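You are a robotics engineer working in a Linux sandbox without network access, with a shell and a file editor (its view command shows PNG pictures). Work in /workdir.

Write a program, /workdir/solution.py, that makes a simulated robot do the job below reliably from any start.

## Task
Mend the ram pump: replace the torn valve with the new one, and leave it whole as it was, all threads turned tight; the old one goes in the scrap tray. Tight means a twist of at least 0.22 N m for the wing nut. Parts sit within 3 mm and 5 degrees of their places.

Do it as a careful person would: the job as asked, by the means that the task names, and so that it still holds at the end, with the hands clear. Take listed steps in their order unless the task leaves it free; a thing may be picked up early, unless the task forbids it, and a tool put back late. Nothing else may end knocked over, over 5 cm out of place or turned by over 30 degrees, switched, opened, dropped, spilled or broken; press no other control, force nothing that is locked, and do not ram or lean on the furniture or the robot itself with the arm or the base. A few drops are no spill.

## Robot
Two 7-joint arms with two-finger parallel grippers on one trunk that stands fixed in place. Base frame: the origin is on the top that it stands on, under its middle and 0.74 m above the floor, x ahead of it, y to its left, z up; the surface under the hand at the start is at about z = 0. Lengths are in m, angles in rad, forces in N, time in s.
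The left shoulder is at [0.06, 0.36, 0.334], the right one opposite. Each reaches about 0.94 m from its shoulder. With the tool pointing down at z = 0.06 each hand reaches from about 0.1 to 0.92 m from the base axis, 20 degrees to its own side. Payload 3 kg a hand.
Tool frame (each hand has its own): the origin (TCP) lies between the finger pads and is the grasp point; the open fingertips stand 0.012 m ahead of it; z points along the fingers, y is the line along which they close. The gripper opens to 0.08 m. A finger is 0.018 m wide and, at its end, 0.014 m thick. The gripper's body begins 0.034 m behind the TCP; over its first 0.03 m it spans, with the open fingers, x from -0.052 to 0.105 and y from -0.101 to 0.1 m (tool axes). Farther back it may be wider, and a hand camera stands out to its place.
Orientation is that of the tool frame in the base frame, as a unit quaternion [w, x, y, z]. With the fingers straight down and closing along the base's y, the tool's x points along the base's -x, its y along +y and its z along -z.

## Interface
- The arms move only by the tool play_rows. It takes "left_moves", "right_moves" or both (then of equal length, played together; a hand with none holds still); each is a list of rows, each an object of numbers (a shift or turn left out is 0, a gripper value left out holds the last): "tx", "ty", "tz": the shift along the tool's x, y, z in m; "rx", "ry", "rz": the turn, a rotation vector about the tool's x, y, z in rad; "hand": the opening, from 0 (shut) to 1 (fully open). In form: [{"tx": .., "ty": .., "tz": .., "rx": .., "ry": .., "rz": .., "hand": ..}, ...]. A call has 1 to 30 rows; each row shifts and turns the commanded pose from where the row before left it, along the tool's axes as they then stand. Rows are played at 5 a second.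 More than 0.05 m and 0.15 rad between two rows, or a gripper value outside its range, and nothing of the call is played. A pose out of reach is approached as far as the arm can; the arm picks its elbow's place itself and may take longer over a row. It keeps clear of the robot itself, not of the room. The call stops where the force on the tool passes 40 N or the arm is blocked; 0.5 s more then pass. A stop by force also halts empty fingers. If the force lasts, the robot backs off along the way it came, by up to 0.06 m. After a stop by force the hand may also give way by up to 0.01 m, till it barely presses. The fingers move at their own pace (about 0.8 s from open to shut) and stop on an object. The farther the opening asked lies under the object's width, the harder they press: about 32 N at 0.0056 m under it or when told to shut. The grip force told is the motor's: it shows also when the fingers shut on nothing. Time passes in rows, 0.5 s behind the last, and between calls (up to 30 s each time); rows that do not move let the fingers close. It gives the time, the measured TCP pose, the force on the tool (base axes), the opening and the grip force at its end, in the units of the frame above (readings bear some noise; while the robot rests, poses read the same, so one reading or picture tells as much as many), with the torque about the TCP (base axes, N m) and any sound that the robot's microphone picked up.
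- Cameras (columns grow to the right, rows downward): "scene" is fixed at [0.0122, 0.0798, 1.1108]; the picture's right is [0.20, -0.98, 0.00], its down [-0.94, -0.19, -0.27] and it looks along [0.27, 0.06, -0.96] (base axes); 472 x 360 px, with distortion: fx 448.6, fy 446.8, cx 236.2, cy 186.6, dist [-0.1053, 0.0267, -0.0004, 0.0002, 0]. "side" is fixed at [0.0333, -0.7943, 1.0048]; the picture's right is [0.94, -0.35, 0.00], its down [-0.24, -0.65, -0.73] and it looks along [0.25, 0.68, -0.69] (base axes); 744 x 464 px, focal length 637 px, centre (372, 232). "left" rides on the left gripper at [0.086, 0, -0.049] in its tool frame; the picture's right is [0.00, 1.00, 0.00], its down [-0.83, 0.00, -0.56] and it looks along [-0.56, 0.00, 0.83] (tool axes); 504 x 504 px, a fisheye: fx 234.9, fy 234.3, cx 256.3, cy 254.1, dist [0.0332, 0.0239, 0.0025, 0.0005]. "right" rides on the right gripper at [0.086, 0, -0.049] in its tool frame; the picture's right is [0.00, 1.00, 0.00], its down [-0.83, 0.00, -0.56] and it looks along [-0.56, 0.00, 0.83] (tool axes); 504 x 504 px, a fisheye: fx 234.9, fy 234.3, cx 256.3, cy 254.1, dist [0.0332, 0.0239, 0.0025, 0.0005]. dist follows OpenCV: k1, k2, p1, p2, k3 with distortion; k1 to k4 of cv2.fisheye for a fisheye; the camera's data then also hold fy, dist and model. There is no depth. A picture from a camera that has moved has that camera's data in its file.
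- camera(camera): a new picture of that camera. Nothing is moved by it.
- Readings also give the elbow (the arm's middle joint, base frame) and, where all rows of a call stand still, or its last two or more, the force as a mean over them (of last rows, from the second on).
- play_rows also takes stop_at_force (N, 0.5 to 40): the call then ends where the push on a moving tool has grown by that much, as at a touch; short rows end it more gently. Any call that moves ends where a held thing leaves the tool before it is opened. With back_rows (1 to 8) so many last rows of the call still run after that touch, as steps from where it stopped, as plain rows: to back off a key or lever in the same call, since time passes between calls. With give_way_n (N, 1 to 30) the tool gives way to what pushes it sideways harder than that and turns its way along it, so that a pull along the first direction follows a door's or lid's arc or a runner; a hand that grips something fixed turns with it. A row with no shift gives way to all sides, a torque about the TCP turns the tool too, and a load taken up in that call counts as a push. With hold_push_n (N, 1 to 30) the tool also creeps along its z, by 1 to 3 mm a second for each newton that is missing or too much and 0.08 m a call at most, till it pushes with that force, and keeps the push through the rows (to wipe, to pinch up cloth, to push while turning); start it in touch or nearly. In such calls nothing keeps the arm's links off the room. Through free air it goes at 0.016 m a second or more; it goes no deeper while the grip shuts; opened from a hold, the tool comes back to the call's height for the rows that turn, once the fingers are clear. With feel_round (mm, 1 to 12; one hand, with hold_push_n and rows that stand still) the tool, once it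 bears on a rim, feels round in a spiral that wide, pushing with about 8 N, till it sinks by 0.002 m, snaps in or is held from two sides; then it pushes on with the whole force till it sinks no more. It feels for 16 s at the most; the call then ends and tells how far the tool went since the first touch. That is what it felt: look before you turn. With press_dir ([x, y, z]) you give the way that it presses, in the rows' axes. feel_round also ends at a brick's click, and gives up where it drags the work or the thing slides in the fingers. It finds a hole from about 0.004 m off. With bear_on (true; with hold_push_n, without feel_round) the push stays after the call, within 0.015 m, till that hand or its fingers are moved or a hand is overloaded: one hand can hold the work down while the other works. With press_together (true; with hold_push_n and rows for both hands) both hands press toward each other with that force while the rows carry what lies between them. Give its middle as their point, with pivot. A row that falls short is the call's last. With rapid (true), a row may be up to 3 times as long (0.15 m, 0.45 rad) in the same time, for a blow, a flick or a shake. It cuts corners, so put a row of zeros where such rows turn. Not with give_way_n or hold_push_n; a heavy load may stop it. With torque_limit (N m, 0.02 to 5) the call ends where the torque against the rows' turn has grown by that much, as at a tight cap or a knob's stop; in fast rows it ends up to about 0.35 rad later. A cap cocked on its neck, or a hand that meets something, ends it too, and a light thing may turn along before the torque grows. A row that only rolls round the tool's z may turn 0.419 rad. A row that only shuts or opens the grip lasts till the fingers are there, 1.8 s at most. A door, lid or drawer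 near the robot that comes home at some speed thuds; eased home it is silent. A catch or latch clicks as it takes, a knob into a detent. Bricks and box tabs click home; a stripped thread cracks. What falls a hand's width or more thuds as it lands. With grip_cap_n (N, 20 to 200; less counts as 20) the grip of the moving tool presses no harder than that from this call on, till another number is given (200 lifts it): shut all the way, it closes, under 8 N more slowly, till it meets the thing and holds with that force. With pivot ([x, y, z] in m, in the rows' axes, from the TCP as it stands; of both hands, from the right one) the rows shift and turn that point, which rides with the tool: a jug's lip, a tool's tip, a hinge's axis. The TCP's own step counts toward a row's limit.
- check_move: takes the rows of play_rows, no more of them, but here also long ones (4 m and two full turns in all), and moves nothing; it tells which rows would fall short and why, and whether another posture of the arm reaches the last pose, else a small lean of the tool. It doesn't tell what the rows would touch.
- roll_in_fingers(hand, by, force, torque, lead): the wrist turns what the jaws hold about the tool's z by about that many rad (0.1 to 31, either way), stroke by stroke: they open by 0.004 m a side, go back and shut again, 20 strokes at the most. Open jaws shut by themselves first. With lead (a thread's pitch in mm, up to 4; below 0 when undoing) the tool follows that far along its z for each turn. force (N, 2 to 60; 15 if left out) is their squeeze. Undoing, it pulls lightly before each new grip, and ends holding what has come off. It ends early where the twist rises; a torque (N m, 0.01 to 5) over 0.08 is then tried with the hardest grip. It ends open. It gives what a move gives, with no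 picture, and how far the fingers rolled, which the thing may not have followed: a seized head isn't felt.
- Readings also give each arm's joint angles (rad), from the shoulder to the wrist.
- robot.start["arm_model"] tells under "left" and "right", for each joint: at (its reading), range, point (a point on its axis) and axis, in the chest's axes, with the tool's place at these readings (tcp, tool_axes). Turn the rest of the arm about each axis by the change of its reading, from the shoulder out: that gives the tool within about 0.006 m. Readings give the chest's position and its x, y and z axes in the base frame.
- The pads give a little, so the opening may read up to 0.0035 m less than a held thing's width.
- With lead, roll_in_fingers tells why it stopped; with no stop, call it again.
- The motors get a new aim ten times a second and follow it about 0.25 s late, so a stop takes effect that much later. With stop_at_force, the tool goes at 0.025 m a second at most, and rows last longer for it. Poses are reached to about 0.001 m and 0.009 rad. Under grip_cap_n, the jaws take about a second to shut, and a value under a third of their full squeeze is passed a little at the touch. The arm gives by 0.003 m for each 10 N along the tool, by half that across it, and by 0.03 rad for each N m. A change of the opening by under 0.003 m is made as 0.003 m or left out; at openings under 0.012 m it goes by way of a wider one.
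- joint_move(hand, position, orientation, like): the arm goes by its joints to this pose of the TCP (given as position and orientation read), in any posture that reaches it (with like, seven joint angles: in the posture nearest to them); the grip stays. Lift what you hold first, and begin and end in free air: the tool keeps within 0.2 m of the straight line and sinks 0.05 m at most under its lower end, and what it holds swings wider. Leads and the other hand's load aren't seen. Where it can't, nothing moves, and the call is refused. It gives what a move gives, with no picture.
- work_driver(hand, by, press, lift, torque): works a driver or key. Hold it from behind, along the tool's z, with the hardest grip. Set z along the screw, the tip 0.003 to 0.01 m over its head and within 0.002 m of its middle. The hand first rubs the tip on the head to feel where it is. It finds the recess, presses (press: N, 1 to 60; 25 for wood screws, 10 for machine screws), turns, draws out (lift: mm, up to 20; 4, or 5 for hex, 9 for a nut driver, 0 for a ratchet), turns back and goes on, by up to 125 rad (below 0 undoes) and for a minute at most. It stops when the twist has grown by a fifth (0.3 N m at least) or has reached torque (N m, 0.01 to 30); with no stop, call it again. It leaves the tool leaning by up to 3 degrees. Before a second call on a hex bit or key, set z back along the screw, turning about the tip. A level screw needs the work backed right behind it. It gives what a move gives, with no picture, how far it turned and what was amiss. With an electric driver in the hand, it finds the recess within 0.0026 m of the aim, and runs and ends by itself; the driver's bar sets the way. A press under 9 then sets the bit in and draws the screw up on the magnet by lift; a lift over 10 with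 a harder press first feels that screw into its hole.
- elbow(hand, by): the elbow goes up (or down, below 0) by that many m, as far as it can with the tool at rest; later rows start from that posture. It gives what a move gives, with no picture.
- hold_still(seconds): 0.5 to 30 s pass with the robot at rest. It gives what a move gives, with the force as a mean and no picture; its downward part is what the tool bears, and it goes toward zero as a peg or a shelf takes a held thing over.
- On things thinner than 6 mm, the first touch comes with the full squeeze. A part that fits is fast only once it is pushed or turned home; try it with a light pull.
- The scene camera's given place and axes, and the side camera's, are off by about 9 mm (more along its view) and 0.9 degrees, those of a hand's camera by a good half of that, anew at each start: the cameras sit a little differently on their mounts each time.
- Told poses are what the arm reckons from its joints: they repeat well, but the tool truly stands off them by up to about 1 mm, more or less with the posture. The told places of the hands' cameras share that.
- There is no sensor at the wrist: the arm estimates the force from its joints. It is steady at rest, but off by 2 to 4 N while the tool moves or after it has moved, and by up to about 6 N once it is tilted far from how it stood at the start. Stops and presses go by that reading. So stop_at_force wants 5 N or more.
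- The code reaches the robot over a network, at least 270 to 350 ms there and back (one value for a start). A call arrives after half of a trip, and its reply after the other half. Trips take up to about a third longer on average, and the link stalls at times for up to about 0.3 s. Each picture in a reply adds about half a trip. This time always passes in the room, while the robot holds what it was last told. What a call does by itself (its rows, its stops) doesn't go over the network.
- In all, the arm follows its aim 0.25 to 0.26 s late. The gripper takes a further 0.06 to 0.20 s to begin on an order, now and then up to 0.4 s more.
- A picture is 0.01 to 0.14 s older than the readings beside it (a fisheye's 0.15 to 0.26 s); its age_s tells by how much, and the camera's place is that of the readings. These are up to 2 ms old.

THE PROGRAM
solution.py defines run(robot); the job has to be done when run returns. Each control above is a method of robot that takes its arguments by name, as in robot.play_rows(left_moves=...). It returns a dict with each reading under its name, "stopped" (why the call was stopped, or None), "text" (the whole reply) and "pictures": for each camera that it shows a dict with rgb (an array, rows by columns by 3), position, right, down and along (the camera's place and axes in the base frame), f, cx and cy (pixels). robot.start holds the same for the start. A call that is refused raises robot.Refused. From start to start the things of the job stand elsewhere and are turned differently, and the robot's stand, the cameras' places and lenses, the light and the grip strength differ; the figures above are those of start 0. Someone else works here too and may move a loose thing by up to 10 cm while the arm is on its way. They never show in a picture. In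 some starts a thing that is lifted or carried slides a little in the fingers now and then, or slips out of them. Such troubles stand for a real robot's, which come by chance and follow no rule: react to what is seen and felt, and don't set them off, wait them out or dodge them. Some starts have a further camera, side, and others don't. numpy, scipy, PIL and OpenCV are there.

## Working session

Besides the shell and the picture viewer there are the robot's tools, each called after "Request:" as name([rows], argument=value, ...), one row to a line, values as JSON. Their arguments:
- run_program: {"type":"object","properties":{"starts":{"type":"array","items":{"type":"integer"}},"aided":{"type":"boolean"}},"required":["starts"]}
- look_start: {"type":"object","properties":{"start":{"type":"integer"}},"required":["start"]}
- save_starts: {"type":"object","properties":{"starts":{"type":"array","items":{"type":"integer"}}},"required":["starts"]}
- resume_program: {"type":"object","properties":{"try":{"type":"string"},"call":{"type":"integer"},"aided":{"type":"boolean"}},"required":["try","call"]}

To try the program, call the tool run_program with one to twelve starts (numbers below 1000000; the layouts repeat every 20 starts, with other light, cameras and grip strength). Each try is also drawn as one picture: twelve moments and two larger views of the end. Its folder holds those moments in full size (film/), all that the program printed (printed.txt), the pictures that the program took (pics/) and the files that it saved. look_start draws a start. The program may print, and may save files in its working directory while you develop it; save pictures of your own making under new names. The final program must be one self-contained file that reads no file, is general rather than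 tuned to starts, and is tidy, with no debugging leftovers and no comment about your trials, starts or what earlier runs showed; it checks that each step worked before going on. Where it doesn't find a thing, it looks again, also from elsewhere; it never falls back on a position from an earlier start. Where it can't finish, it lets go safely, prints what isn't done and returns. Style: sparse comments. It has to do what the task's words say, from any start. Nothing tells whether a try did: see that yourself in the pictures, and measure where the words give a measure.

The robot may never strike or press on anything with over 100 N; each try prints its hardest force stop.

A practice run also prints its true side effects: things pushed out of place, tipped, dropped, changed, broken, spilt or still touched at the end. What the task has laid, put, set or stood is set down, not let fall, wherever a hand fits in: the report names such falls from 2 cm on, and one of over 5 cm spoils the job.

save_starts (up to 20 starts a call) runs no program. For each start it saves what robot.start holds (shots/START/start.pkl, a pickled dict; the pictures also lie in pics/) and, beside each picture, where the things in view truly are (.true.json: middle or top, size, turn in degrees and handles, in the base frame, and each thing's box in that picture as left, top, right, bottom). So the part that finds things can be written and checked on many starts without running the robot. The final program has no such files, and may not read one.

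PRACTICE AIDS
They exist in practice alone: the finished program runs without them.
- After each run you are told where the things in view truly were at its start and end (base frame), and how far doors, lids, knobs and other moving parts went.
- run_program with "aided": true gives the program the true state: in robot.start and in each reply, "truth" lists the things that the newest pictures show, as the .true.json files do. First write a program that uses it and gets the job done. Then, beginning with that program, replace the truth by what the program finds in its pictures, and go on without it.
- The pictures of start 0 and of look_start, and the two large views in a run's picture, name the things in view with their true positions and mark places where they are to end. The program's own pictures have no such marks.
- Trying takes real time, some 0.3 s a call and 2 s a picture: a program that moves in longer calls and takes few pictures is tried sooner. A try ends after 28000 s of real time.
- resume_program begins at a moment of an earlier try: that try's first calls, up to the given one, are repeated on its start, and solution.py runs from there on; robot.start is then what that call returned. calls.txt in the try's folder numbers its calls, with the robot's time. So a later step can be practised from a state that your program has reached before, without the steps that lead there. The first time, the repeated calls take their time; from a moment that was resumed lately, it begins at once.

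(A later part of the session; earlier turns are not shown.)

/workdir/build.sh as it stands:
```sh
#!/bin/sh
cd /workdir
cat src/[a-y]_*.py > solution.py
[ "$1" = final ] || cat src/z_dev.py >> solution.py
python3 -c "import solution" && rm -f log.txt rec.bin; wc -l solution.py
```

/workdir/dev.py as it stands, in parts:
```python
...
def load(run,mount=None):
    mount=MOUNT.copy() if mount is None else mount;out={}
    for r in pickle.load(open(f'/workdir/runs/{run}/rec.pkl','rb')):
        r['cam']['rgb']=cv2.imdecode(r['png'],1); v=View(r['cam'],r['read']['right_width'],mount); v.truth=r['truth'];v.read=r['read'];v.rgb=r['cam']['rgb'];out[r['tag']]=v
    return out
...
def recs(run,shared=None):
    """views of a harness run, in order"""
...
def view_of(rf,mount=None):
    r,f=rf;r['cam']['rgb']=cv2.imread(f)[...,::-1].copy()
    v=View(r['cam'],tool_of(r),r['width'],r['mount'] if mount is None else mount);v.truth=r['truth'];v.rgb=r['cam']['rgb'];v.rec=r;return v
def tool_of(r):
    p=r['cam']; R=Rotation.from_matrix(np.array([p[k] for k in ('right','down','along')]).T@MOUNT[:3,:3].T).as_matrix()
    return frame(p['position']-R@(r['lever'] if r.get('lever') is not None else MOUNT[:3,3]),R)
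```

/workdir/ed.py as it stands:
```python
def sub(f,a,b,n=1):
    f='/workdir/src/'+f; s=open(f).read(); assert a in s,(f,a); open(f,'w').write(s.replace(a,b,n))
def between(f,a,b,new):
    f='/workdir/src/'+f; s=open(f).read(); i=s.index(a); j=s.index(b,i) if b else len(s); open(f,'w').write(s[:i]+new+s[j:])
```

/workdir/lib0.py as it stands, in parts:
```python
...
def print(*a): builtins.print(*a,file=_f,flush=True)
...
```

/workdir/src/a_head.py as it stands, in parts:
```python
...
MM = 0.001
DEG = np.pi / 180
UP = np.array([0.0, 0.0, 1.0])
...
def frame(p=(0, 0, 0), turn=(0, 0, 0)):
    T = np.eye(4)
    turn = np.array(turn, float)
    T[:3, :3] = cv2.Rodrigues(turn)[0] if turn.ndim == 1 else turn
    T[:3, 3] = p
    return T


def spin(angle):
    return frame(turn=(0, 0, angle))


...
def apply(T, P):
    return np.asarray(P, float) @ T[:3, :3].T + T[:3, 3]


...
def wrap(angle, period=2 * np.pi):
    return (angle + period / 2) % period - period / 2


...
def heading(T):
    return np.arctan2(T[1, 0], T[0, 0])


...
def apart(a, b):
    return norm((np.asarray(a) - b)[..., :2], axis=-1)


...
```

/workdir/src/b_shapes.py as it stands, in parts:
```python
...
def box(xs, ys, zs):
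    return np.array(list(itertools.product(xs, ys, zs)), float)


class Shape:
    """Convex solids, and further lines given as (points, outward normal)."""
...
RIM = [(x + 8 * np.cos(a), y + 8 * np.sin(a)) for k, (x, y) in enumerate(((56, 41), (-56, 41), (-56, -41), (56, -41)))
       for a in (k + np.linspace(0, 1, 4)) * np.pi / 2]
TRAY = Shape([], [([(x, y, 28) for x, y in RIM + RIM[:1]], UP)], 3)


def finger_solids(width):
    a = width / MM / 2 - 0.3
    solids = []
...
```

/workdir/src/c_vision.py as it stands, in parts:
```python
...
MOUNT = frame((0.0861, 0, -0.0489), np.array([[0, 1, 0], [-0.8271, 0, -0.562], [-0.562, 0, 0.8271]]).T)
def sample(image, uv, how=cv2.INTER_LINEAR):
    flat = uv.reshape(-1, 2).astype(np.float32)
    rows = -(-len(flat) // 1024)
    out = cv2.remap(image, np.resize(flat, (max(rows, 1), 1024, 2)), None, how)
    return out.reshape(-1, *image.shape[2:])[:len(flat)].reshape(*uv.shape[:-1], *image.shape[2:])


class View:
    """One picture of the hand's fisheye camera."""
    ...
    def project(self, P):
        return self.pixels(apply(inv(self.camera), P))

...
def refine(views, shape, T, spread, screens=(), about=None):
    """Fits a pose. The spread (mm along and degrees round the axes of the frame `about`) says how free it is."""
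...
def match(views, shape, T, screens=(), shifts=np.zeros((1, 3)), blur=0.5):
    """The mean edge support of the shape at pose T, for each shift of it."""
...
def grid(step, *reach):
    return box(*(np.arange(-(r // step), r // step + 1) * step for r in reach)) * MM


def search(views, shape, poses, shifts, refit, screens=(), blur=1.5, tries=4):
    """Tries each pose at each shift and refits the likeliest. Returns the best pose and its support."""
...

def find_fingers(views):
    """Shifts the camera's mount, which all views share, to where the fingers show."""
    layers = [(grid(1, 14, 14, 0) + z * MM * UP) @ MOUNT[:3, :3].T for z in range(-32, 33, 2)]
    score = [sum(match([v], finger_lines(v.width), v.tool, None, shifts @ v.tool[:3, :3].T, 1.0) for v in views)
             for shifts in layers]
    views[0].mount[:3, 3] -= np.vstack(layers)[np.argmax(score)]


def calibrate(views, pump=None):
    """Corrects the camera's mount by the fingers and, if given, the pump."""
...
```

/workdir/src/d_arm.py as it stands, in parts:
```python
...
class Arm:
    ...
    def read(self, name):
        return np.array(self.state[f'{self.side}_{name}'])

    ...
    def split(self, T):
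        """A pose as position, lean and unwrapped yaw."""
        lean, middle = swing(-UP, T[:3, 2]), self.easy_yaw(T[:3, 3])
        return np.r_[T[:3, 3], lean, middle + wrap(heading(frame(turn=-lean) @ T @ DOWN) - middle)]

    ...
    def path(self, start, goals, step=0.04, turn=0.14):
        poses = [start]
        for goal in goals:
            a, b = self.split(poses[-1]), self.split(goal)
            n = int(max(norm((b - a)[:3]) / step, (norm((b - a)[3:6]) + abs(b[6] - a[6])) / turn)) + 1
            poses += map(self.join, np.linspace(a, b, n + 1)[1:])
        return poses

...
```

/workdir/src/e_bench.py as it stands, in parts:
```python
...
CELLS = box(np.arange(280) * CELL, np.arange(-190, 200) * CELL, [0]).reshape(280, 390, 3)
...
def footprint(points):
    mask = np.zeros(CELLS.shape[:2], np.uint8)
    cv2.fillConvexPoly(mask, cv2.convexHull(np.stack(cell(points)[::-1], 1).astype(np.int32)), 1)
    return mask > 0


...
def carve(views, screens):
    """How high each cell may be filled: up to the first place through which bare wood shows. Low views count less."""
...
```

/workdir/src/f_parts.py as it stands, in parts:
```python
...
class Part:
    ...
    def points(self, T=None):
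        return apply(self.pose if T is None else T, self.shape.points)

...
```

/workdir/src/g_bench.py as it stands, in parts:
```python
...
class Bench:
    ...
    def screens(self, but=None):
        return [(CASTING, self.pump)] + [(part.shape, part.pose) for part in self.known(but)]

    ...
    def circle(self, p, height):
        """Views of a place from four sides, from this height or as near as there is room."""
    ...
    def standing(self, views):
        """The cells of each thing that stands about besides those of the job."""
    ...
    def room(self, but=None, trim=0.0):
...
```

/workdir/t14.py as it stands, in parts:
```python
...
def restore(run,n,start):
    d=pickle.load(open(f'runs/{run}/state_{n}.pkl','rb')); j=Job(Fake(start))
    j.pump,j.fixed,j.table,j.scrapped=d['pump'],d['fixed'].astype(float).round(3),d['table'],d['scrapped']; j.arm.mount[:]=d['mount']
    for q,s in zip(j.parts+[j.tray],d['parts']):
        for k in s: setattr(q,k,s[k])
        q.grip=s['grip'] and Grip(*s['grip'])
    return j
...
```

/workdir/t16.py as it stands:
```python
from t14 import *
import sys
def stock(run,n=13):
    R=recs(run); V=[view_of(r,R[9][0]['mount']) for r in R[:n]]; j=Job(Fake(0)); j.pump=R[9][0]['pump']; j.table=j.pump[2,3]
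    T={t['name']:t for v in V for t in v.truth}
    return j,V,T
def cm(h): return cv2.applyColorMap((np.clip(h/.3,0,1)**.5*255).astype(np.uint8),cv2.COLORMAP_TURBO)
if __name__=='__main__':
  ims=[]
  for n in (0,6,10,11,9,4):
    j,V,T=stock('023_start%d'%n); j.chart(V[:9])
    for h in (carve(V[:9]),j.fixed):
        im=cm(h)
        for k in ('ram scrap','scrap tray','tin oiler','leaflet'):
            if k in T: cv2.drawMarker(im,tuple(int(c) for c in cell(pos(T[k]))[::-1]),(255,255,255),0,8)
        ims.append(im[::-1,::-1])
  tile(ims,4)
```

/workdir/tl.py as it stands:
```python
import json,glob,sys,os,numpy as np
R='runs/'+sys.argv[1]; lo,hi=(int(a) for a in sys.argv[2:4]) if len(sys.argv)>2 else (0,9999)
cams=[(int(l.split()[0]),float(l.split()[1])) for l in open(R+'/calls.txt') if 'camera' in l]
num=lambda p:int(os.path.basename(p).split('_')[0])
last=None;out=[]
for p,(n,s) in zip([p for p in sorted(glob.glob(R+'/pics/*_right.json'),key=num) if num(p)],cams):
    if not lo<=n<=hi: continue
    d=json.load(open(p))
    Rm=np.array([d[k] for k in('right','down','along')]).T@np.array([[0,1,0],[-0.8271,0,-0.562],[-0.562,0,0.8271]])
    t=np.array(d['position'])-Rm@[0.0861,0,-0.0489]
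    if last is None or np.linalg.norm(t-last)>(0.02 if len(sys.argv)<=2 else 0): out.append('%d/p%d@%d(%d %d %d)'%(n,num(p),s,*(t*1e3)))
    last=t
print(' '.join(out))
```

View /workdir/runs/064_start387/film.png

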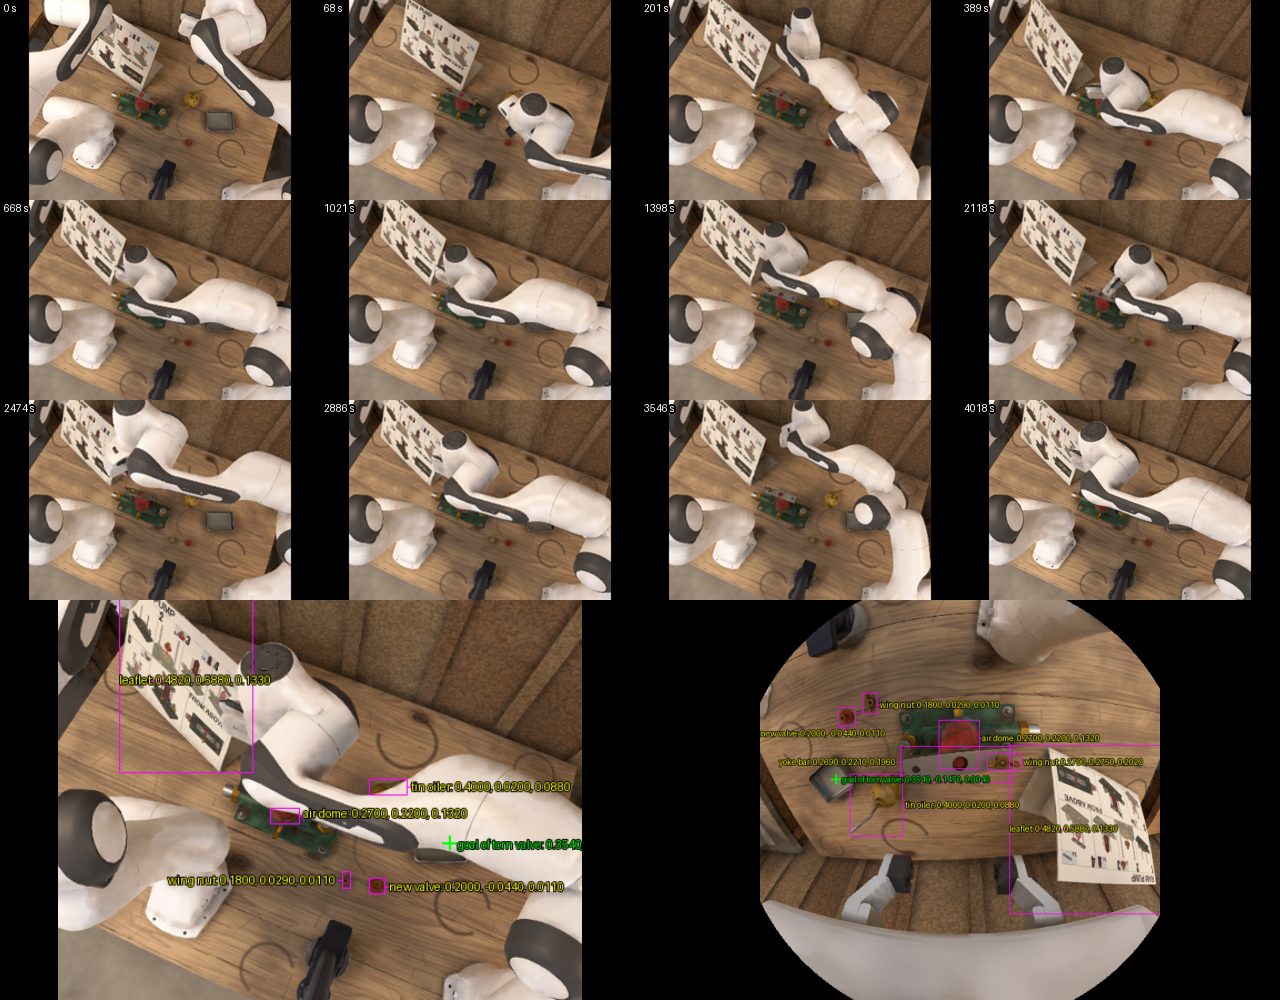

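```bash
cd /workdir && python3 tl.py 064_start387 36 82; sed -n 56,78p runs/064_start387/calls.txt | tr '\n' ';'; echo '{"troubles":3,"last":5}' > cfg.json && ./build.sh
```

```text
39/p49@58(202 -39 140) 43/p54@63(204 -39 269) 47/p59@67(203 -39 269) 51/p63@72(203 -39 269) 56/p70@79(360 -146 308) 60/p75@83(360 -146 309) 64/p79@88(359 -146 308) 68/p84@93(360 -147 308) 78/p97@113(321 -219 419) 81/p100@117(281 80 421)
56 79.2 s camera;57 79.6 s check_move;58 82.6 s play_rows;59 83.6 s play_rows;60 83.9 s camera;61 84.3 s check_move;62 87.1 s play_rows;63 88.1 s play_rows;64 88.4 s camera;65 88.8 s check_move;66 91.8 s play_rows;67 92.8 s play_rows;68 93.1 s camera;69 96.6 s play_rows;70 97.0 s check_move;71 103.2 s play_rows;72 104.2 s play_rows;73 105.6 s play_rows;74 105.9 s check_move;75 107.1 s play_rows;76 111.9 s play_rows;77 112.9 s play_rows;78 113.2 s camera;1791 solution.py
```

Request:
run_program(starts=[387], aided=true)

```text
start 387: the program ran to its end; ended at 429 s after 313 calls; force stops 1, the hardest at 40 N; side effects: none; picture: runs/065_start387/film.png
truly, at the start (base frame, m): new valve middle [0.2, -0.044, 0.011], turned 165.0 degrees; air dome middle [0.27, 0.22, 0.132], turned -90.0 degrees; yoke bar middle [0.27, 0.22, 0.187], turned -90.0 degrees; wing nut middle [0.27, 0.275, 0.202], turned -90.0 degrees; wing nut middle [0.27, 0.165, 0.202], turned -90.0 degrees; ram scrap top [0.354, -0.147, 0.004], turned -68.0 degrees; leaflet middle [0.49, 0.451, 0.133], turned -104.0 degrees
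truly, at the end (base frame, m): new valve middle [0.2, -0.044, 0.011], turned 165.0 degrees; air dome middle [0.27, 0.22, 0.132], turned -90.0 degrees; yoke bar middle [0.27, 0.22, 0.187], turned -90.0 degrees; wing nut middle [0.27, 0.275, 0.202], turned -90.0 degrees; wing nut middle [0.181, 0.03, 0.011], turned 180.0 degrees; ram scrap top [0.354, -0.147, 0.004], turned -68.0 degrees; tin oiler middle [0.4, 0.02, 0.088], turned -86.0 degrees; scrap tray middle [0.354, -0.147, 0.014], turned -68.0 degrees
```

```bash
cd /workdir && grep -v "see_nut\|close_on" runs/065_start387/log.txt | cut -c1-260 | head -24; ls runs/065_start387 | tr '\n' ' '; cat t14.py; cat mc.py | head -50
```

```text
   0    0  J [ 73 -10  10 180   1 144  84]
  35   48  find_pump (269.6 220.1 0.3 y-90 t0.0) mount [ 5.1  4.4 -7.7] fingers 0.75
  35   48  > hunt new valve
  51   72   locate True q0.81 at (199.7 -43.3 0.4 y0 t0.6) TRUE-est [ 0.4 -0.7 -0.3] tilt 0/1
  51   72  hunt (199.6 -43.3 0.3 y0 t0.0) astray TRUE-est [ 0.4 -0.7 -0.2] tilt 0/0
  51   72  > hunt scrap tray
  68   92   locate True q0.76 at (356.4 -147.6 -1.6 y112 t0.6) TRUE-est [-2.2  0.7  1.6] tilt 0/1
  68   92  hunt (356.3 -147.8 0.3 y112 t0.0) astray TRUE-est [-2.3  0.8 -0.3] tilt 0/0
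  68   92  J [ 77 -53 -15 265  -8 101 138]
  68   92  > take_off wing nut
  71  103   . {} z258.3 F [1.5, -2.0, 1.9] Mz -0.07 w 0.0559 stopped in row 28 (right hand): the force on the tool passed its limit at 40 N (the readings are from after the stop)
  71  103   !! TROUBLE in take_off : a move was stopped: stopped in row 28 (right hand): the force on the tool passed its limit at 40 N (the readings are from after th | q0.76 tool (420.2 275.2 258.2 y-24 t179.3) w 0.0559 [  92   64   18  133  -11  116 -161]
  71  103  > recover 
  73  105  J [  92   62   19  127  -11  124 -161]
  73  105  > hunt wing nut
  93  136   !! MOVED leaflet [490. 451. 133.] [482. 461. 133.]
 106  152   locate False q0.20 at (336.3 285.7 8.0 y165 t91.3) TRUE-est [-69.1 -20.8 194.2] tilt 0/91
 110  161   !! MOVED leaflet [482. 461. 133.] [568. 419. 133.]
 114  166   !! MOVED leaflet [568. 419. 133.] [574. 427. 133.]
 118  171   !! MOVED leaflet [574. 427. 133.] [543. 534. 133.]
 122  175   !! MOVED leaflet [543. 534. 133.] [529. 551. 133.]
 122  175   locate False q0.11 at (540.6 254.4 8.2 y-105 t89.2) TRUE-est [-260.5   17.7  193.6] tilt 0/89
 138  198   locate False q0.10 at (367.4 279.0 20.7 y-90 t175.4) TRUE-est [-96.5  -4.  191.7] tilt 0/175
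 146  198   locate False q0.00 at (378.0 438.0 0.3 y0 t0.0) TRUE-est [-108.  -163.   191.2] tilt 0/0
calls.txt film film.png log.txt pics printed.txt rec.bin solution.py state_171.pkl state_301.pkl state_68.pkl state_73.pkl from t9 import *
def restore(run,n,start):
    d=pickle.load(open(f'runs/{run}/state_{n}.pkl','rb')); j=Job(Fake(start))
    j.pump,j.fixed,j.table,j.scrapped=d['pump'],d['fixed'].astype(float).round(3),d['table'],d['scrapped']; j.arm.mount[:]=d['mount']
    for q,s in zip(j.parts+[j.tray],d['parts']):
        for k in s: setattr(q,k,s[k])
        q.grip=s['grip'] and Grip(*s['grip'])
    return j
if __name__=='__main__':
    j=restore('020_start3',206,3); v=view_of([r for r in recs('020_start3') if r[0]['n']==206][0]); setpose(j,v.tool,v.width)
    print(j.arm.split(v.tool)*np.r_[1e3,1e3,1e3,[1/DEG]*4])
    for T in j.route(tool_at((.6447,-.1502,.0445),30*DEG),j.room())[:16]: print(j.arm.split(T)[[0,1,2,6]]*[1e3,1e3,1e3,1/DEG],end=' ')
import os; os.environ['OMP_NUM_THREADS']=os.environ['OPENBLAS_NUM_THREADS']='1'
from t16 import *
from multiprocessing import Pool
cv2.setNumThreads(1)
RUNS=[f'047_start{s}' for s in range(200,212)]+[f'048_start{s}' for s in range(212,219)]+['049_start219']
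def states(run): return sorted(int(f.split('_')[-1][:-4]) for f in glob.glob(f'runs/{run}/state_*'))
def fresh_job(run):
    """stock taken anew from the recorded views"""
    R=recs(run); k=[i for i,r in enumerate(R) if 'take_stock' not in r[0]['stack']][0]; V=[view_of(r,R[k][0]['mount']) for r in R[:k]]
    j=restore(run,states(run)[0],int(run.split('start')[1])%20); j.chart(V)
    T={t['name']:t for r in R[:k] for t in r[0]['truth']}
    def reaches(*goals):
        P=np.array([g[:3,3]-.207*g[:3,2] for g in goals]); d=norm(P-j.arm.shoulder,axis=1)
        return d.max()<.80 and d.min()>.17 and max(g[2,3] for g in goals)<.6
    j.arm.reaches=reaches
    return j,V,T
def leaf(t): return apply(frame((*t['centre'][:2],0),t['yaw']*DEG*UP),box((-.21,.21),(-.0965,.0965),[0]))
def park_all(j):
    """yields each part at the time it is picked up again"""
    for part in (*j.nuts[::-1],j.yoke,j.dome):
        part.grip=part.grips[0]; T=tool_at(apply(part.pose,part.grip.height*UP),j.pump_yaw(part)); part.held=inv(T)@part.pose; part.state=HELD; part.straight=True
        setpose(j,shifted(T,(part.lead+.02)*UP),part.grip.span)
        got=[]; j.travel=lambda *a,**k:None
        def sd(p,g): p.pose=g@p.held; p.pose=frame((*p.pose[:2,3],j.table),heading(p.pose)*UP); p.last_hold=p.held; p.held=None; p.state=PARKED; got.append(g)
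        j.set_down=sd; j.confirm=lambda *a:None; j.arm.look=lambda:None
        j.park(part); part.lean=tilt(got[0]@DOWN)/DEG
    j.torn.pose=shifted(j.tray.pose,.004*UP); j.torn.state=ASTRAY; j.scrapped=True
    for part in (j.fresh,j.dome,j.yoke,*j.nuts):
        yield part
        part.pose,part.state=part.home,SEATED
class Got(Exception): pass
def tier(j,part):
    part.misses=part.mishaps=0; part.tried=[]
    p=part.pose[:3,3]; setpose(j,tool_at((min(p[0],j.back-.14),p[1],.3),j.arm.easy_yaw(p)+120*DEG),.056)
    ch=j.choose; log=[]
    def choose(*a,**k):
        r=ch(*a,**k); log.append((r,a[1])); j.bold=k.get('trim'); return r
    j.choose=choose
    def grip(o): raise Got
    j.arm.grip=grip
    try: j.pick_up(part)
    except Got:
        o,p=log[-1]; r='other' if p is not part else 'drag' if o.stroke is not None else 'good' if o.drawback<GOOD else 'any'
        if getattr(j,'bold',False): r+='*'
    except Stuck: r='NONE'
    for q in j.parts: q.misses=q.mishaps=0; q.tried=[]
    del j.choose; j.bold=False; return r
def one(run):
    j,V,T=fresh_job(run); rng=np.random.default_rng(int(run[-3:])); px=j.pump[0,3]; out=[]
    real=footprint(apply(j.pump,box((-.163,.13),(-.055,.055),[0])))|(apart(CELLS,j.pump[:3,3]+[.13,-.2,0])<.036)|footprint(j.tray.points())|(CELLS[...,0]>px+.44)|(CELLS[...,1]<-.53)
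```

```bash
cd /workdir && cat t9.py t16.py | head -60; python3 - <<'E'
import os
os.chdir('/workdir')
from t16 import *
run='065_start387'
R=recs(run); k=[i for i,r in enumerate(R) if 'take_stock' not in r[0]['stack']][0]
V=[view_of(r,R[k][0]['mount']) for r in R[:k]]
j=restore(run,68,7)
T={t['name']:t for r in R[:k] for t in r[0]['truth']}
print(T['leaflet'], len(V))
h=carve(V,j.screens())
def leaf(t): return apply(frame((*t['centre'][:2],0),t['yaw']*DEG*UP),box((-.21,.21),(-.0965,.0965),[0]))
L=footprint(leaf(T['leaflet'])); edge=L^ndimage.binary_erosion(L)
def im(a):
    x=np.dstack([np.clip(a/0.3,0,1)*255]*3).astype(np.uint8); x[edge]=(0,0,255); return np.ascontiguousarray(x[::-1,::-1])
top=np.hstack([im(h),im(j.room().heights),im(np.max([b*0.2 for b in j.standing(V)],axis=0))])
pics=[cv2.resize(cv2.imread(p)[:400],(390,310)) for p in sorted(glob.glob(f'runs/{run}/pics/*_right.png'))[2:5]]
cv2.imwrite('m1.png',np.vstack([top,np.hstack(pics)]))
E
```

```text
from dev import *
np.set_printoptions(precision=0,suppress=True,linewidth=220)
class Fake:
    def __init__(s,n): s.start=pickle.load(open(f'shots/{n}/start.pkl','rb'))
    def check_move(s,**k): assert len(k['right_moves'])<=30; return {}
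def setpose(j,T,w):
    j.arm.state=dict(j.arm.state,right_position=T[:3,3],right_orientation=np.roll(Rotation.from_matrix(T[:3,:3]).as_quat(),1),right_width=w)
def job(run,n):
    R=recs(run); k=[i for i,r in enumerate(R) if 'take_stock' not in r[0]['stack']][0]; m=R[k][0]['mount']; V=[view_of(r,m) for r in R[:k]]
    j=Job(Fake(n)); p=R[k][0]['pump']; sc=[match(V[:9],CASTING,T,[(PUMP,T)],blur=1)[0] for T in (p,p@spin(np.pi))]
    p=(p,p@spin(np.pi))[int(np.argmax(sc))]; print(run,np.round(np.array(sc)*100),round(heading(p)/DEG),end=' ')
    j.find_pump=lambda:(setattr(j,'pump',p),V[:9])[1]
    def hunt(part,views):
        part.pose=R[k][0]['tray'] if part is j.tray else R[k][0]['parts'][5][1]; part.state=ASTRAY
        import itertools as it
        print('rank',[i for i,q in enumerate(it.islice(j.leads(part,views),2)) if apart(q,part.pose[:3,3])<.02] if 0 else '',end='')
        return V[9:] if part is j.tray else []
    j.hunt=hunt; j.take_stock(); return j
if __name__=='__main__':
  ims=[]
  for n in (1,2,3,4,6,9,10,11):
    j=job('019_start%d'%n,n); ways=[]; t0=time.time()
    for part in (*j.nuts[::-1],j.yoke,j.dome,j.torn):
        part.grip=part.grips[0]; T=tool_at(apply(part.pose,part.grip.height*UP),j.pump_yaw(part)); part.held=inv(T)@part.pose; part.state=HELD
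        setpose(j,shifted(T,(part.lead+.012+(.0075 if part in j.nuts else 0))*UP),part.grip.span)
        if part is j.torn: opts=[Option(T,part.grip,4*abs(x)) for x in (0,-.025,.025) for T in j.stances(part,apply(j.tray.pose,(x,0,.004)))]
        else: opts=[Option(T,part.grip,6*tilt(T@part.held)+c) for pl,c in j.parking(part,T[:3,3]) for T in j.stances(part,pl)]
        g=j.choose(opts,part).pose; r=j.route(shifted(g,.03*UP),j.room()); ways.append(np.array([T[:3,3] for T in r]))
        print(round(norm(j.arm.split(g)[3:6])/DEG),'z%d'%(ways[-1][:,2].max()*1e3),end=', ')
        part.pose=g@part.held;part.held=None;part.state=PARKED
    o=j.choose([*j.holds(j.fresh),*j.pinches(j.fresh)],j.fresh); print('fresh',o and round(o.drawback,1),'%.0fs'%(time.time()-t0))
    im=cv2.applyColorMap((np.clip(j.room().heights/.3,0,1)**.5*255).astype(np.uint8),cv2.COLORMAP_TURBO)
    for w in ways: cv2.polylines(im,[np.stack(cell(w)[::-1],1).astype(np.int32)],False,(255,255,255))
    ims.append(im[::-1,::-1])
  tile(ims,4)
from t14 import *
import sys
def stock(run,n=13):
    R=recs(run); V=[view_of(r,R[9][0]['mount']) for r in R[:n]]; j=Job(Fake(0)); j.pump=R[9][0]['pump']; j.table=j.pump[2,3]
    T={t['name']:t for v in V for t in v.truth}
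    return j,V,T
def cm(h): return cv2.applyColorMap((np.clip(h/.3,0,1)**.5*255).astype(np.uint8),cv2.COLORMAP_TURBO)
if __name__=='__main__':
  ims=[]
  for n in (0,6,10,11,9,4):
    j,V,T=stock('023_start%d'%n); j.chart(V[:9])
    for h in (carve(V[:9]),j.fixed):
        im=cm(h)
        for k in ('ram scrap','scrap tray','tin oiler','leaflet'):
            if k in T: cv2.drawMarker(im,tuple(int(c) for c in cell(pos(T[k]))[::-1]),(255,255,255),0,8)
        ims.append(im[::-1,::-1])
  tile(ims,4)
{'name': 'leaflet', 'centre': [0.49, 0.451, 0.133], 'size': [0.42, 0.193, 0.265], 'yaw': -104.0, 'tilt': 0, 'foot_top_z': [0.0, 0.265]} 17
```

View /workdir/m1.png

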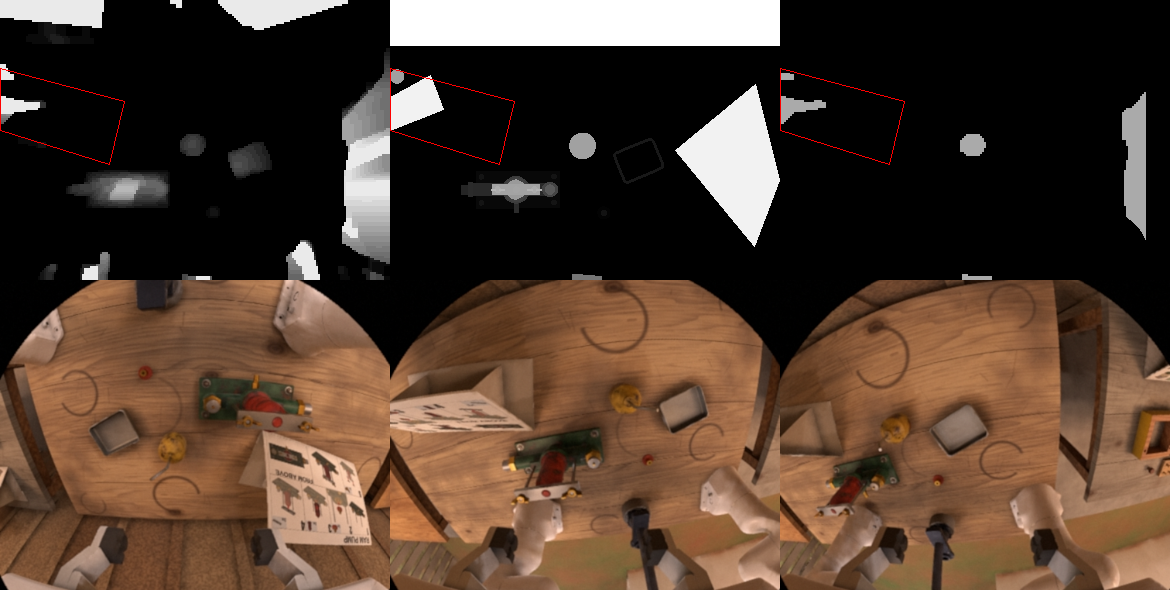

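```bash
cd /workdir && cat dev.py | head -40; cat > t20.py <<'E'
from t16 import *
def data(run,n=9):
    R=recs(run); k=[i for i,r in enumerate(R) if 'take_stock' not in r[0]['stack']]; k=k[0] if k else len(R)-1
    V=[view_of(r,R[k][0]['mount']) for r in R[:k]]
    T={t['name']:t for r in R[:k] for t in r[0]['truth']}
    return V,T,R[k][0]['pump']
def board(w,y0,z0,y1,z1): return Shape([],[([(-w,y0,z0),(w,y0,z0),(w,y1,z1),(-w,y1,z1),(-w,y0,z0)],np.array([0,-.89,.45]))],6)
if __name__=='__main__':
    D=[data(r) for r in ('065_start387','047_start200','047_start202','047_start205','048_start212','048_start218')]
    poses=[frame((*T['leaflet']['centre'][:2],0),T['leaflet']['yaw']*DEG*UP) for V,T,p in D]
    from scipy.optimize import minimize
    x=np.array([210,-96.5,2,40,265.])
    for blur in (5,2.5,1.2):
        f=lambda x:-np.mean([match(V[:9],board(*x),P,(),blur=blur)[0] for (V,T,p),P in zip(D,poses)])
        r=minimize(f,x,method='Nelder-Mead',options=dict(initial_simplex=x+np.vstack([np.zeros(5),np.eye(5)*blur*2]),maxfev=120)); x=r.x; print(blur,x.round(1).tolist(),r.fun)
    ims=[]
    for (V,T,p),P,ks in zip(D[:2],poses,((1,2,4),(1,2,6))):
        for k in ks:
            v=V[k]; im=np.ascontiguousarray(v.rgb[...,::-1]) if hasattr(v,'rgb') else (np.dstack([v.features[...,0]**2*255]*3)).astype(np.uint8)
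            for q in v.project(apply(P,board(*x).points)): cv2.circle(im,tuple(int(c) for c in q),1,(0,255,0))
            for q in v.project(apply(P,box(np.linspace(-.21,.21,2),np.linspace(-.0965,.0965,12),[0]))): cv2.circle(im,tuple(int(c) for c in q),1,(0,0,255))
            ims.append(im[:400,40:470])
    cv2.imwrite('m1.png',np.vstack([np.hstack(ims[:3]),np.hstack(ims[3:])]))
E
python3 t20.py
```

```text
import glob,pickle,sys,time
src=''.join(open(f).read() for f in sorted(glob.glob('/workdir/src/[a-y]_*.py')))
exec(compile(src,'main','exec'))
np.set_printoptions(precision=2,suppress=True,linewidth=200)
def load(run,mount=None):
    mount=MOUNT.copy() if mount is None else mount;out={}
    for r in pickle.load(open(f'/workdir/runs/{run}/rec.pkl','rb')):
        r['cam']['rgb']=cv2.imdecode(r['png'],1); v=View(r['cam'],r['read']['right_width'],mount); v.truth=r['truth'];v.read=r['read'];v.rgb=r['cam']['rgb'];out[r['tag']]=v
    return out
def truths(V): return {t['name']:t for v in V.values() for t in v.truth}
def pos(t): return np.array(t.get('centre',t.get('top')))
def draw(v,items,c,hw=(60,45),sc=3,gain=1.3):
    u=v.project(np.array(c,float)).astype(int);x,y=np.clip(u-hw,0,504-2*np.array(hw));w,h=2*hw[0],2*hw[1]
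    im=cv2.resize(np.clip(v.rgb[y:y+h,x:x+w,::-1]*gain,0,255).astype(np.uint8),None,fx=sc,fy=sc,interpolation=cv2.INTER_CUBIC)
    for sh,T,bl in items:
        for p in (v.contour(sh,T,bl)[1]-[x,y]+0.5)*sc-0.5:
            if 0<=p[0]<im.shape[1]-1 and 0<=p[1]<im.shape[0]-1: im[int(p[1]):int(p[1])+1+(sc>2),int(p[0]):int(p[0])+1+(sc>2)]=(255,255,0)
    return im
def tile(ims,cols,out='/workdir/m0.png'):
    H=max(i.shape[0] for i in ims); W=max(i.shape[1] for i in ims)
    M=np.zeros((H*((len(ims)+cols-1)//cols),W*cols,3),np.uint8)
    for k,i in enumerate(ims): M[k//cols*H:k//cols*H+i.shape[0],k%cols*W:k%cols*W+i.shape[1]]=i
    cv2.imwrite(out,M)
def recs(run,shared=None):
    """views of a harness run, in order"""
    import os
    f=open(f'/workdir/runs/{run}/rec.bin','rb');R=[]
    while True:
        try:R.append(pickle.load(f))
        except EOFError:break
    files=[p for p in sorted(glob.glob(f'/workdir/runs/{run}/pics/*_right.png'),key=lambda p:int(os.path.basename(p).split('_')[0])) if not os.path.basename(p).startswith('000')]
    files=files[-len(R):]
    return list(zip(R,files))
def view_of(rf,mount=None):
    r,f=rf;r['cam']['rgb']=cv2.imread(f)[...,::-1].copy()
    v=View(r['cam'],tool_of(r),r['width'],r['mount'] if mount is None else mount);v.truth=r['truth'];v.rgb=r['cam']['rgb'];v.rec=r;return v
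def tool_of(r):
    p=r['cam']; R=Rotation.from_matrix(np.array([p[k] for k in ('right','down','along')]).T@MOUNT[:3,:3].T).as_matrix()
    return frame(p['position']-R@(r['lever'] if r.get('lever') is not None else MOUNT[:3,3]),R)
5 [210.0, -95.8, 3.8, 53.6, 267.5] -0.2788349470004698
2.5 [210.8, -97.2, 5.2, 54.2, 267.4] -0.45746641445986685
1.2 [211.0, -97.4, 5.9, 54.0, 267.9] -0.6613076893068858
```

View /workdir/m1.png

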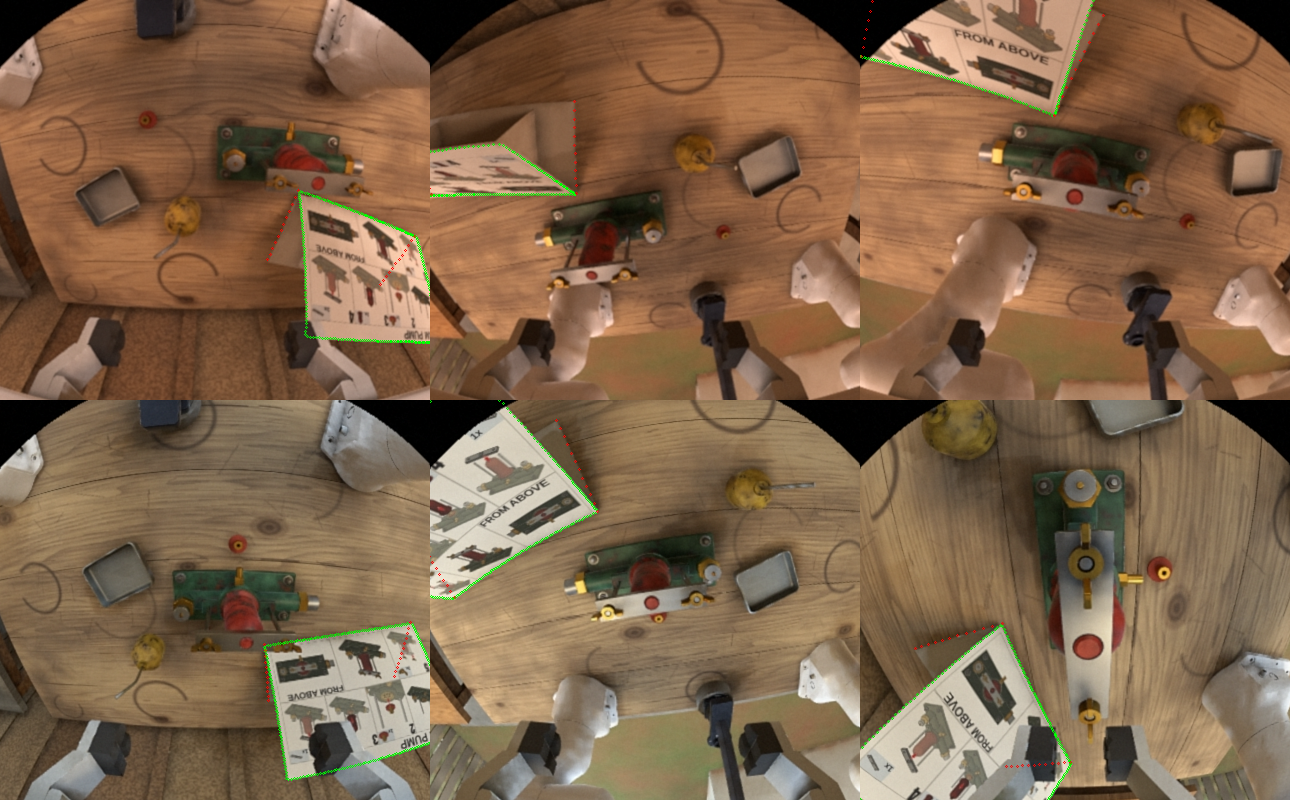

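```bash
cd /workdir && python3 - <<'E'
import re
def sub(p,a,b):
    s=open(p).read(); assert s.count(a)==1,(p,a,s.count(a)); open(p,'w').write(s.replace(a,b))
sub('src/b_shapes.py',"""TRAY = Shape([], [([(x, y, 28) for x, y in RIM + RIM[:1]], UP)], 3)
""","""TRAY = Shape([], [([(x, y, 28) for x, y in RIM + RIM[:1]], UP)], 3)
PAGE = np.linspace(*(np.linspace((y, -211, z), (y, 211, z), 9) for y, z in ((-97, 6), (54, 268))), 7)
LEAFLET = Shape([], [(PAGE[[0, 0, -1, -1, 0], [0, -1, -1, 0, 0]], UP)], 6)
STAND = box((-97, 97), (-211, 211), [0])
""".replace('(y, -211, z), (y, 211, z), 9) for y, z','(x, -211, z), (x, 211, z), 9) for x, z'))
sub('src/c_vision.py',"""def find_fingers(views):""",'''def find_leaflet(views, spots):
    """The pose of the leaflet's stand, roughly by its pale page and then by the page's edges, or None."""
    page = PAGE[1:-1, 1:-1].reshape(-1, 3) * MM
    yaws = np.arange(-60, 61, 10) * DEG
    P = np.array([apply(spin(yaw), page) for yaw in yaws])[:, None] + spots[:, None]
    score = sum(sample((view.tints['grey'] - 0.3) * view.open, view.project(P)).sum(2) for view in views)
    i, k = np.unravel_index(score.argmax(), score.shape)
    poses = [frame(spots[k], (yaws[i] + a * DEG) * UP) for a in np.arange(-15, 16, 2.5)]
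    T, support = search(views, LEAFLET, poses, grid(6, 60, 60, 0),
                        lambda T: refine(views, LEAFLET, T, (8, 8, 0, 0, 0, 2)), blur=3)
    return T if support > 0.35 else None


def find_fingers(views):''')
E
cat > t21.py <<'E'
import os; os.environ['OMP_NUM_THREADS']=os.environ['OPENBLAS_NUM_THREADS']='1'
import dev, json
from t16 import *
from multiprocessing import Pool
cv2.setNumThreads(1)
num=lambda p:int(os.path.basename(p).split('_')[0])
def truth(n):
    for f in glob.glob(f'shots/{n%20}/pics/*.true.json'):
        d=json.load(open(f)); d=d if isinstance(d,list) else d.get('things',d)
        for t in d:
            if t['name']=='leaflet': return t
def raw(run,n=9):
    m=MOUNT.copy(); V=[]
    for p,w in zip([p for p in sorted(glob.glob(f'runs/{run}/pics/*_right.png'),key=num) if num(p)][:n],[.08]*5+[.04,.02,.06,.08]+[.08]*30):
        c=json.load(open(p[:-3]+'json')); c['rgb']=cv2.imread(p)[...,::-1].copy()
        V.append(View(c,tool_of(dict(cam=c)),w,m)); V[-1].rgb=c['rgb']
    find_fingers(V[:4]); calibrate(V[:4]); return V
Q={}
_s=dev.search
def spy(*a,**k):
    r=_s(*a,**k); Q['q']=r[1]; Q['T']=r[0]; Q['T0']=a[2][len(a[2])//2]; return r
dev.search=spy
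def one(run):
    V=raw(run); t=TR[int(run.split('start')[1])%20]; out=[]
    for views in (V,V[:4]):
        t0=time.time(); find_leaflet(views,CELLS[::10,::10].reshape(-1,3))
        out+=[Q['q'],apart(Q['T'][:3,3],t['centre'])*1e3,abs(wrap(heading(Q['T'])-(t['yaw']+90)*DEG))/DEG,apart(Q['T0'][:3,3],t['centre'])*1e3,abs(wrap(heading(Q['T0'])-(t['yaw']+90)*DEG))/DEG,time.time()-t0]
    return out
TR={}
for r in [f'047_start{s}' for s in range(200,212)]+[f'048_start{s}' for s in range(212,219)]+['049_start219']:
    TR[int(r[-3:])%20]=[t for x in recs(r)[:17] for t in x[0]['truth'] if t['name']=='leaflet'][0]
RUNS=[os.path.basename(r) for k in ('047','048','049','050','052','053','059','060','064') for r in sorted(glob.glob(f'runs/{k}_*'))]
if __name__=='__main__':
    with Pool(os.cpu_count()) as p: A=np.array(p.map(one,RUNS))
    np.set_printoptions(precision=2); print(len(A),os.cpu_count()); print(np.percentile(A,[0,10,50,90,100],axis=0))
    for r,a in zip(RUNS,A):
        if a[1]>12 or a[7]>15 or min(a[0],a[6])<.35: print(r,a)
E
time python3 t21.py
```

```text
Traceback (most recent call last):
  File "/workdir/t21.py", line 31, in <module>
    TR[int(r[-3:])%20]=[t for x in recs(r)[:17] for t in x[0]['truth'] if t['name']=='leaflet'][0]
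                       ~~~~~~~~~~~~~~~~~~~~~~~~~~~~~~~~~~~~~~~~~~~~~~~~~~~~~~~~~~~~~~~~~~~~~~~~^^^
IndexError: list index out of range

real	0m0.846s
user	0m0.773s
sys	0m0.052s
```

```bash
cd /workdir && python3 - <<'E'
s=open('t21.py').read()
s=s.replace("""[t for x in recs(r)[:17] for t in x[0]['truth'] if t['name']=='leaflet'][0]""","""([t for x in recs(r) for t in x[0]['truth'] or [] if t['name']=='leaflet'] or [dict(centre=[9,9,9],yaw=0)])[0]""")
open('t21.py','w').write(s)
E
time python3 t21.py
```

```text
108 2
[[   0.15    0.48    0.      7.28    0.      1.19    0.1     0.19    0.03   16.49    0.      0.38]
 [   0.41    1.15    0.11   30.48    0.      1.24    0.13    1.89    0.16   30.48    1.      0.42]
 [   0.65    3.66    0.38   51.48    4.      1.29    0.59    5.93    0.51   61.13    6.      0.46]
 [   0.79   11.94    1.38   85.8     8.3     1.38    0.75  972.38   78.19 1004.33   66.      0.5 ]
 [   0.82  114.88   11.08  151.33   26.      1.45    0.83 1030.38   89.4  1061.19   76.      0.52]]
047_start203 [ 0.6   1.93  0.   34.37  6.    1.26  0.16 68.77 19.24 64.2  34.    0.45]
047_start206 [   0.31   54.8     0.18  123.03    0.      1.25    0.1   981.97   75.3  1024.41   60.      0.4 ]
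047_start210 [ 0.82  0.81  0.12 39.66  2.    1.29  0.28 20.96  6.41 73.57 22.    0.45]
047_start211 [  0.32  65.83   0.76 123.76   4.     1.28   0.17 936.26  79.21 982.83  66.     0.42]
048_start213 [ 0.32 30.31  4.9  97.02  6.    1.21  0.43 28.07  0.37 97.02  6.    0.44]
048_start215 [   0.67    1.64    0.75   50.45    3.      1.34    0.13  978.68   76.5  1027.11   63.      0.43]
048_start216 [   0.54    7.32    2.94   85.8     2.      1.35    0.13  997.78   82.82 1045.73   68.      0.46]
048_start217 [  0.71   4.08   0.68  59.81   1.     1.22   0.15 884.84  73.93 933.24  61.     0.43]
049_start226 [  0.7    5.39   0.89  69.4    0.     1.2    0.12 945.39  85.24 988.4   70.     0.41]
049_start227 [  0.2   43.05  11.08  93.17  26.     1.22   0.2  107.69  11.04 151.33  26.     0.43]
049_start230 [ 0.74  2.66  0.29 39.66  2.    1.37  0.27 14.42  5.91 73.57 22.    0.49]
049_start231 [   0.63    4.09    1.45   66.31    4.      1.3     0.1   992.18   70.99 1012.18   56.      0.46]
049_start233 [ 0.77  4.11  0.64 67.03  6.    1.26  0.51 17.78  0.25 97.02  6.    0.47]
050_start303 [ 0.73  3.06  0.72 42.2   4.    1.29  0.31 32.73  8.61 48.8  24.    0.44]
050_start306 [   0.67    4.21    0.45   57.07    0.      1.19    0.1   972.35   74.72 1004.33   60.      0.38]
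050_start307 [  0.15  60.84  10.44 121.41  26.     1.24   0.23  61.9   11.84 121.41  26.     0.44]
050_start310 [ 0.49  7.92  0.24 33.96  8.    1.26  0.28 13.19  6.78 73.57 22.    0.47]
050_start311 [  0.51   5.15   0.18  66.31   6.     1.28   0.13 942.48  77.39 982.83  66.     0.44]
052_start313 [  0.37  28.77   0.08 102.14   6.     1.28   0.44  26.75   0.17  97.02   6.     0.47]
052_start315 [   0.54    1.23    0.29   50.45    3.      1.4     0.12  976.7    76.   1027.11   63.      0.46]
052_start316 [   0.81    6.06    0.91   58.83    2.      1.26    0.14 1003.79   81.06 1045.73   68.      0.43]
052_start317 [  0.6    8.76   0.19  59.81   1.     1.33   0.14 889.58  72.47 933.24  61.     0.52]
053_start326 [   0.4    20.11    0.19   95.27    0.      1.24    0.11  972.45   75.36 1004.33   60.      0.41]
053_start327 [  0.21  42.14  10.7   93.17  26.     1.24   0.1  892.55  89.4  910.33  74.     0.42]
053_start331 [  0.58   4.56   0.43  66.31   6.     1.35   0.14 936.61  77.76 982.83  66.     0.44]
053_start333 [   0.81    3.1     0.88    7.28    4.      1.28    0.13 1008.33   86.25 1038.19   76.      0.43]
053_start335 [   0.54    1.92    1.63   50.45    3.      1.41    0.14  999.57   68.45 1047.35   53.      0.43]
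059_start346 [  0.78   3.78   0.37  69.4    0.     1.3    0.12 945.06  84.77 988.4   70.     0.45]
059_start347 [  0.78   4.06   0.23  61.81   6.     1.38   0.11 891.18  88.64 940.03  74.     0.47]
059_start350 [ 0.8   1.65  0.22 39.66  2.    1.41  0.29 18.91  6.06 73.57 22.    0.47]
059_start351 [  0.52   2.56   1.01  66.31   4.     1.34   0.15 936.31  81.87 997.13  66.     0.46]
060_start353 [ 0.29 37.18  4.38 97.02  6.    1.28  0.38 29.75  0.78 97.02  6.    0.48]
060_start355 [   0.57    6.76    0.89   50.45    3.      1.36    0.12 1028.77   70.2  1039.99   63.      0.46]
060_start356 [   0.34   14.08    4.02   85.8     2.      1.28    0.1  1030.38   73.04 1061.19   58.      0.41]
060_start357 [  0.79   3.34   0.46  33.42   1.     1.28   0.16 898.25  66.83 947.56  51.     0.45]
060_start366 [   0.68    3.61    0.61   57.07    0.      1.37    0.14  942.44   85.36 1004.33   70.      0.45]
060_start367 [  0.16 114.88  10.68 151.33  26.     1.45   0.21  95.09   9.96 151.33  26.     0.51]
060_start373 [ 0.71  3.84  0.48 74.25  6.    1.26  0.39 34.04  1.1  97.02  6.    0.47]
064_start386 [  0.63   5.78   0.38  57.07   0.     1.32   0.14 947.04  82.47 988.4   70.     0.45]
real	2m30.215s
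user	4m36.544s
sys	0m10.546s
```

```bash
cd /workdir && python3 - <<'E'
exec(open('ed.py').read()) if 0 else None
s=open('src/c_vision.py').read()
a=s.index('def find_leaflet'); b=s.index('def find_fingers')
s=s[:a]+'''def find_leaflet(views, spots):
    """The pose of the leaflet's stand, roughly by its pale page and then by the page's edges, or None."""
    rim, yaws = LEAFLET.points[::10], np.arange(-48, 49, 6) * DEG
    outward = (rim - rim.mean(0)) * [0.14, 0.1, 0.14]
    score = np.zeros((len(yaws), len(spots)))
    for view, (i, yaw) in itertools.product(views, enumerate(yaws)):
        pale = np.where(view.open, view.tints['grey'], np.nan)
        inner, outer = (sample(pale, view.project(apply(spin(yaw), rim + side * outward) + spots[:, None]))
                        for side in (-1, 1))
        score[i] += np.nansum(inner - outer, axis=1)
    i, k = np.unravel_index(score.argmax(), score.shape)
    poses = [frame(spots[k], (yaws[i] + a * DEG) * UP) for a in np.arange(-10, 11, 2)]
    T, support = search(views, LEAFLET, poses, grid(5, 40, 40, 0),
                        lambda T: refine(views, LEAFLET, T, (8, 8, 0, 0, 0, 2)), blur=3)
    return T if support > 0.35 else None


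'''+s[b:]
open('src/c_vision.py','w').write(s)
s=open('t21.py').read()
s=s.replace("CELLS[::10,::10]","CELLS[60:240:7,::7]").replace("V=raw(run);","V=cached(run);").replace("Q={}","""def cached(run):
    f=f'/tmp/mount_{run}.npy'
    if not os.path.exists(f):
        V=raw(run); np.save(f,V[0].mount); return V
    return raw(run,m=np.load(f))
Q={}""").replace("def raw(run,n=9):\n    m=MOUNT.copy(); V=[]","def raw(run,n=9,m=None):\n    new=m is None; m=MOUNT.copy() if new else m; V=[]").replace("    find_fingers(V[:4]); calibrate(V[:4]); return V","    if new: find_fingers(V[:4]); calibrate(V[:4])\n    return V")
s=s.replace("if a[1]>12 or a[7]>15 or min(a[0],a[6])<.35: print(r,a)","if a[1]>14 or a[0]<.35: print(r,a[:5])\n    print('4 views: wrong',(A[:,7]>20).sum(),'best wrong q',A[A[:,7]>20,6].max(initial=0),'right but weak',((A[:,7]<20)&(A[:,6]<.35)).sum())")
open('t21.py','w').write(s)
E
time python3 t21.py
```

```text
108 2
[[  0.45   0.47   0.     2.24   0.     1.36   0.06   0.24   0.01   2.24   0.     0.5 ]
 [  0.54   1.1    0.11   5.96   0.     1.42   0.52   1.58   0.11   5.96   0.     0.52]
 [  0.67   3.26   0.38  17.     2.     1.57   0.67   4.27   0.38  17.     2.     0.58]
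 [  0.79   5.73   0.99  28.16   4.     1.72   0.79   7.21   0.93  38.81   4.     0.64]
 [  0.82   8.77   1.66  38.6    4.     1.83   0.83 917.92  18.16 911.28  22.     0.67]]
4 views: wrong 4 best wrong q 0.38543065271544874 right but weak 0
real	2m52.157s
user	5m26.097s
sys	0m2.391s
```

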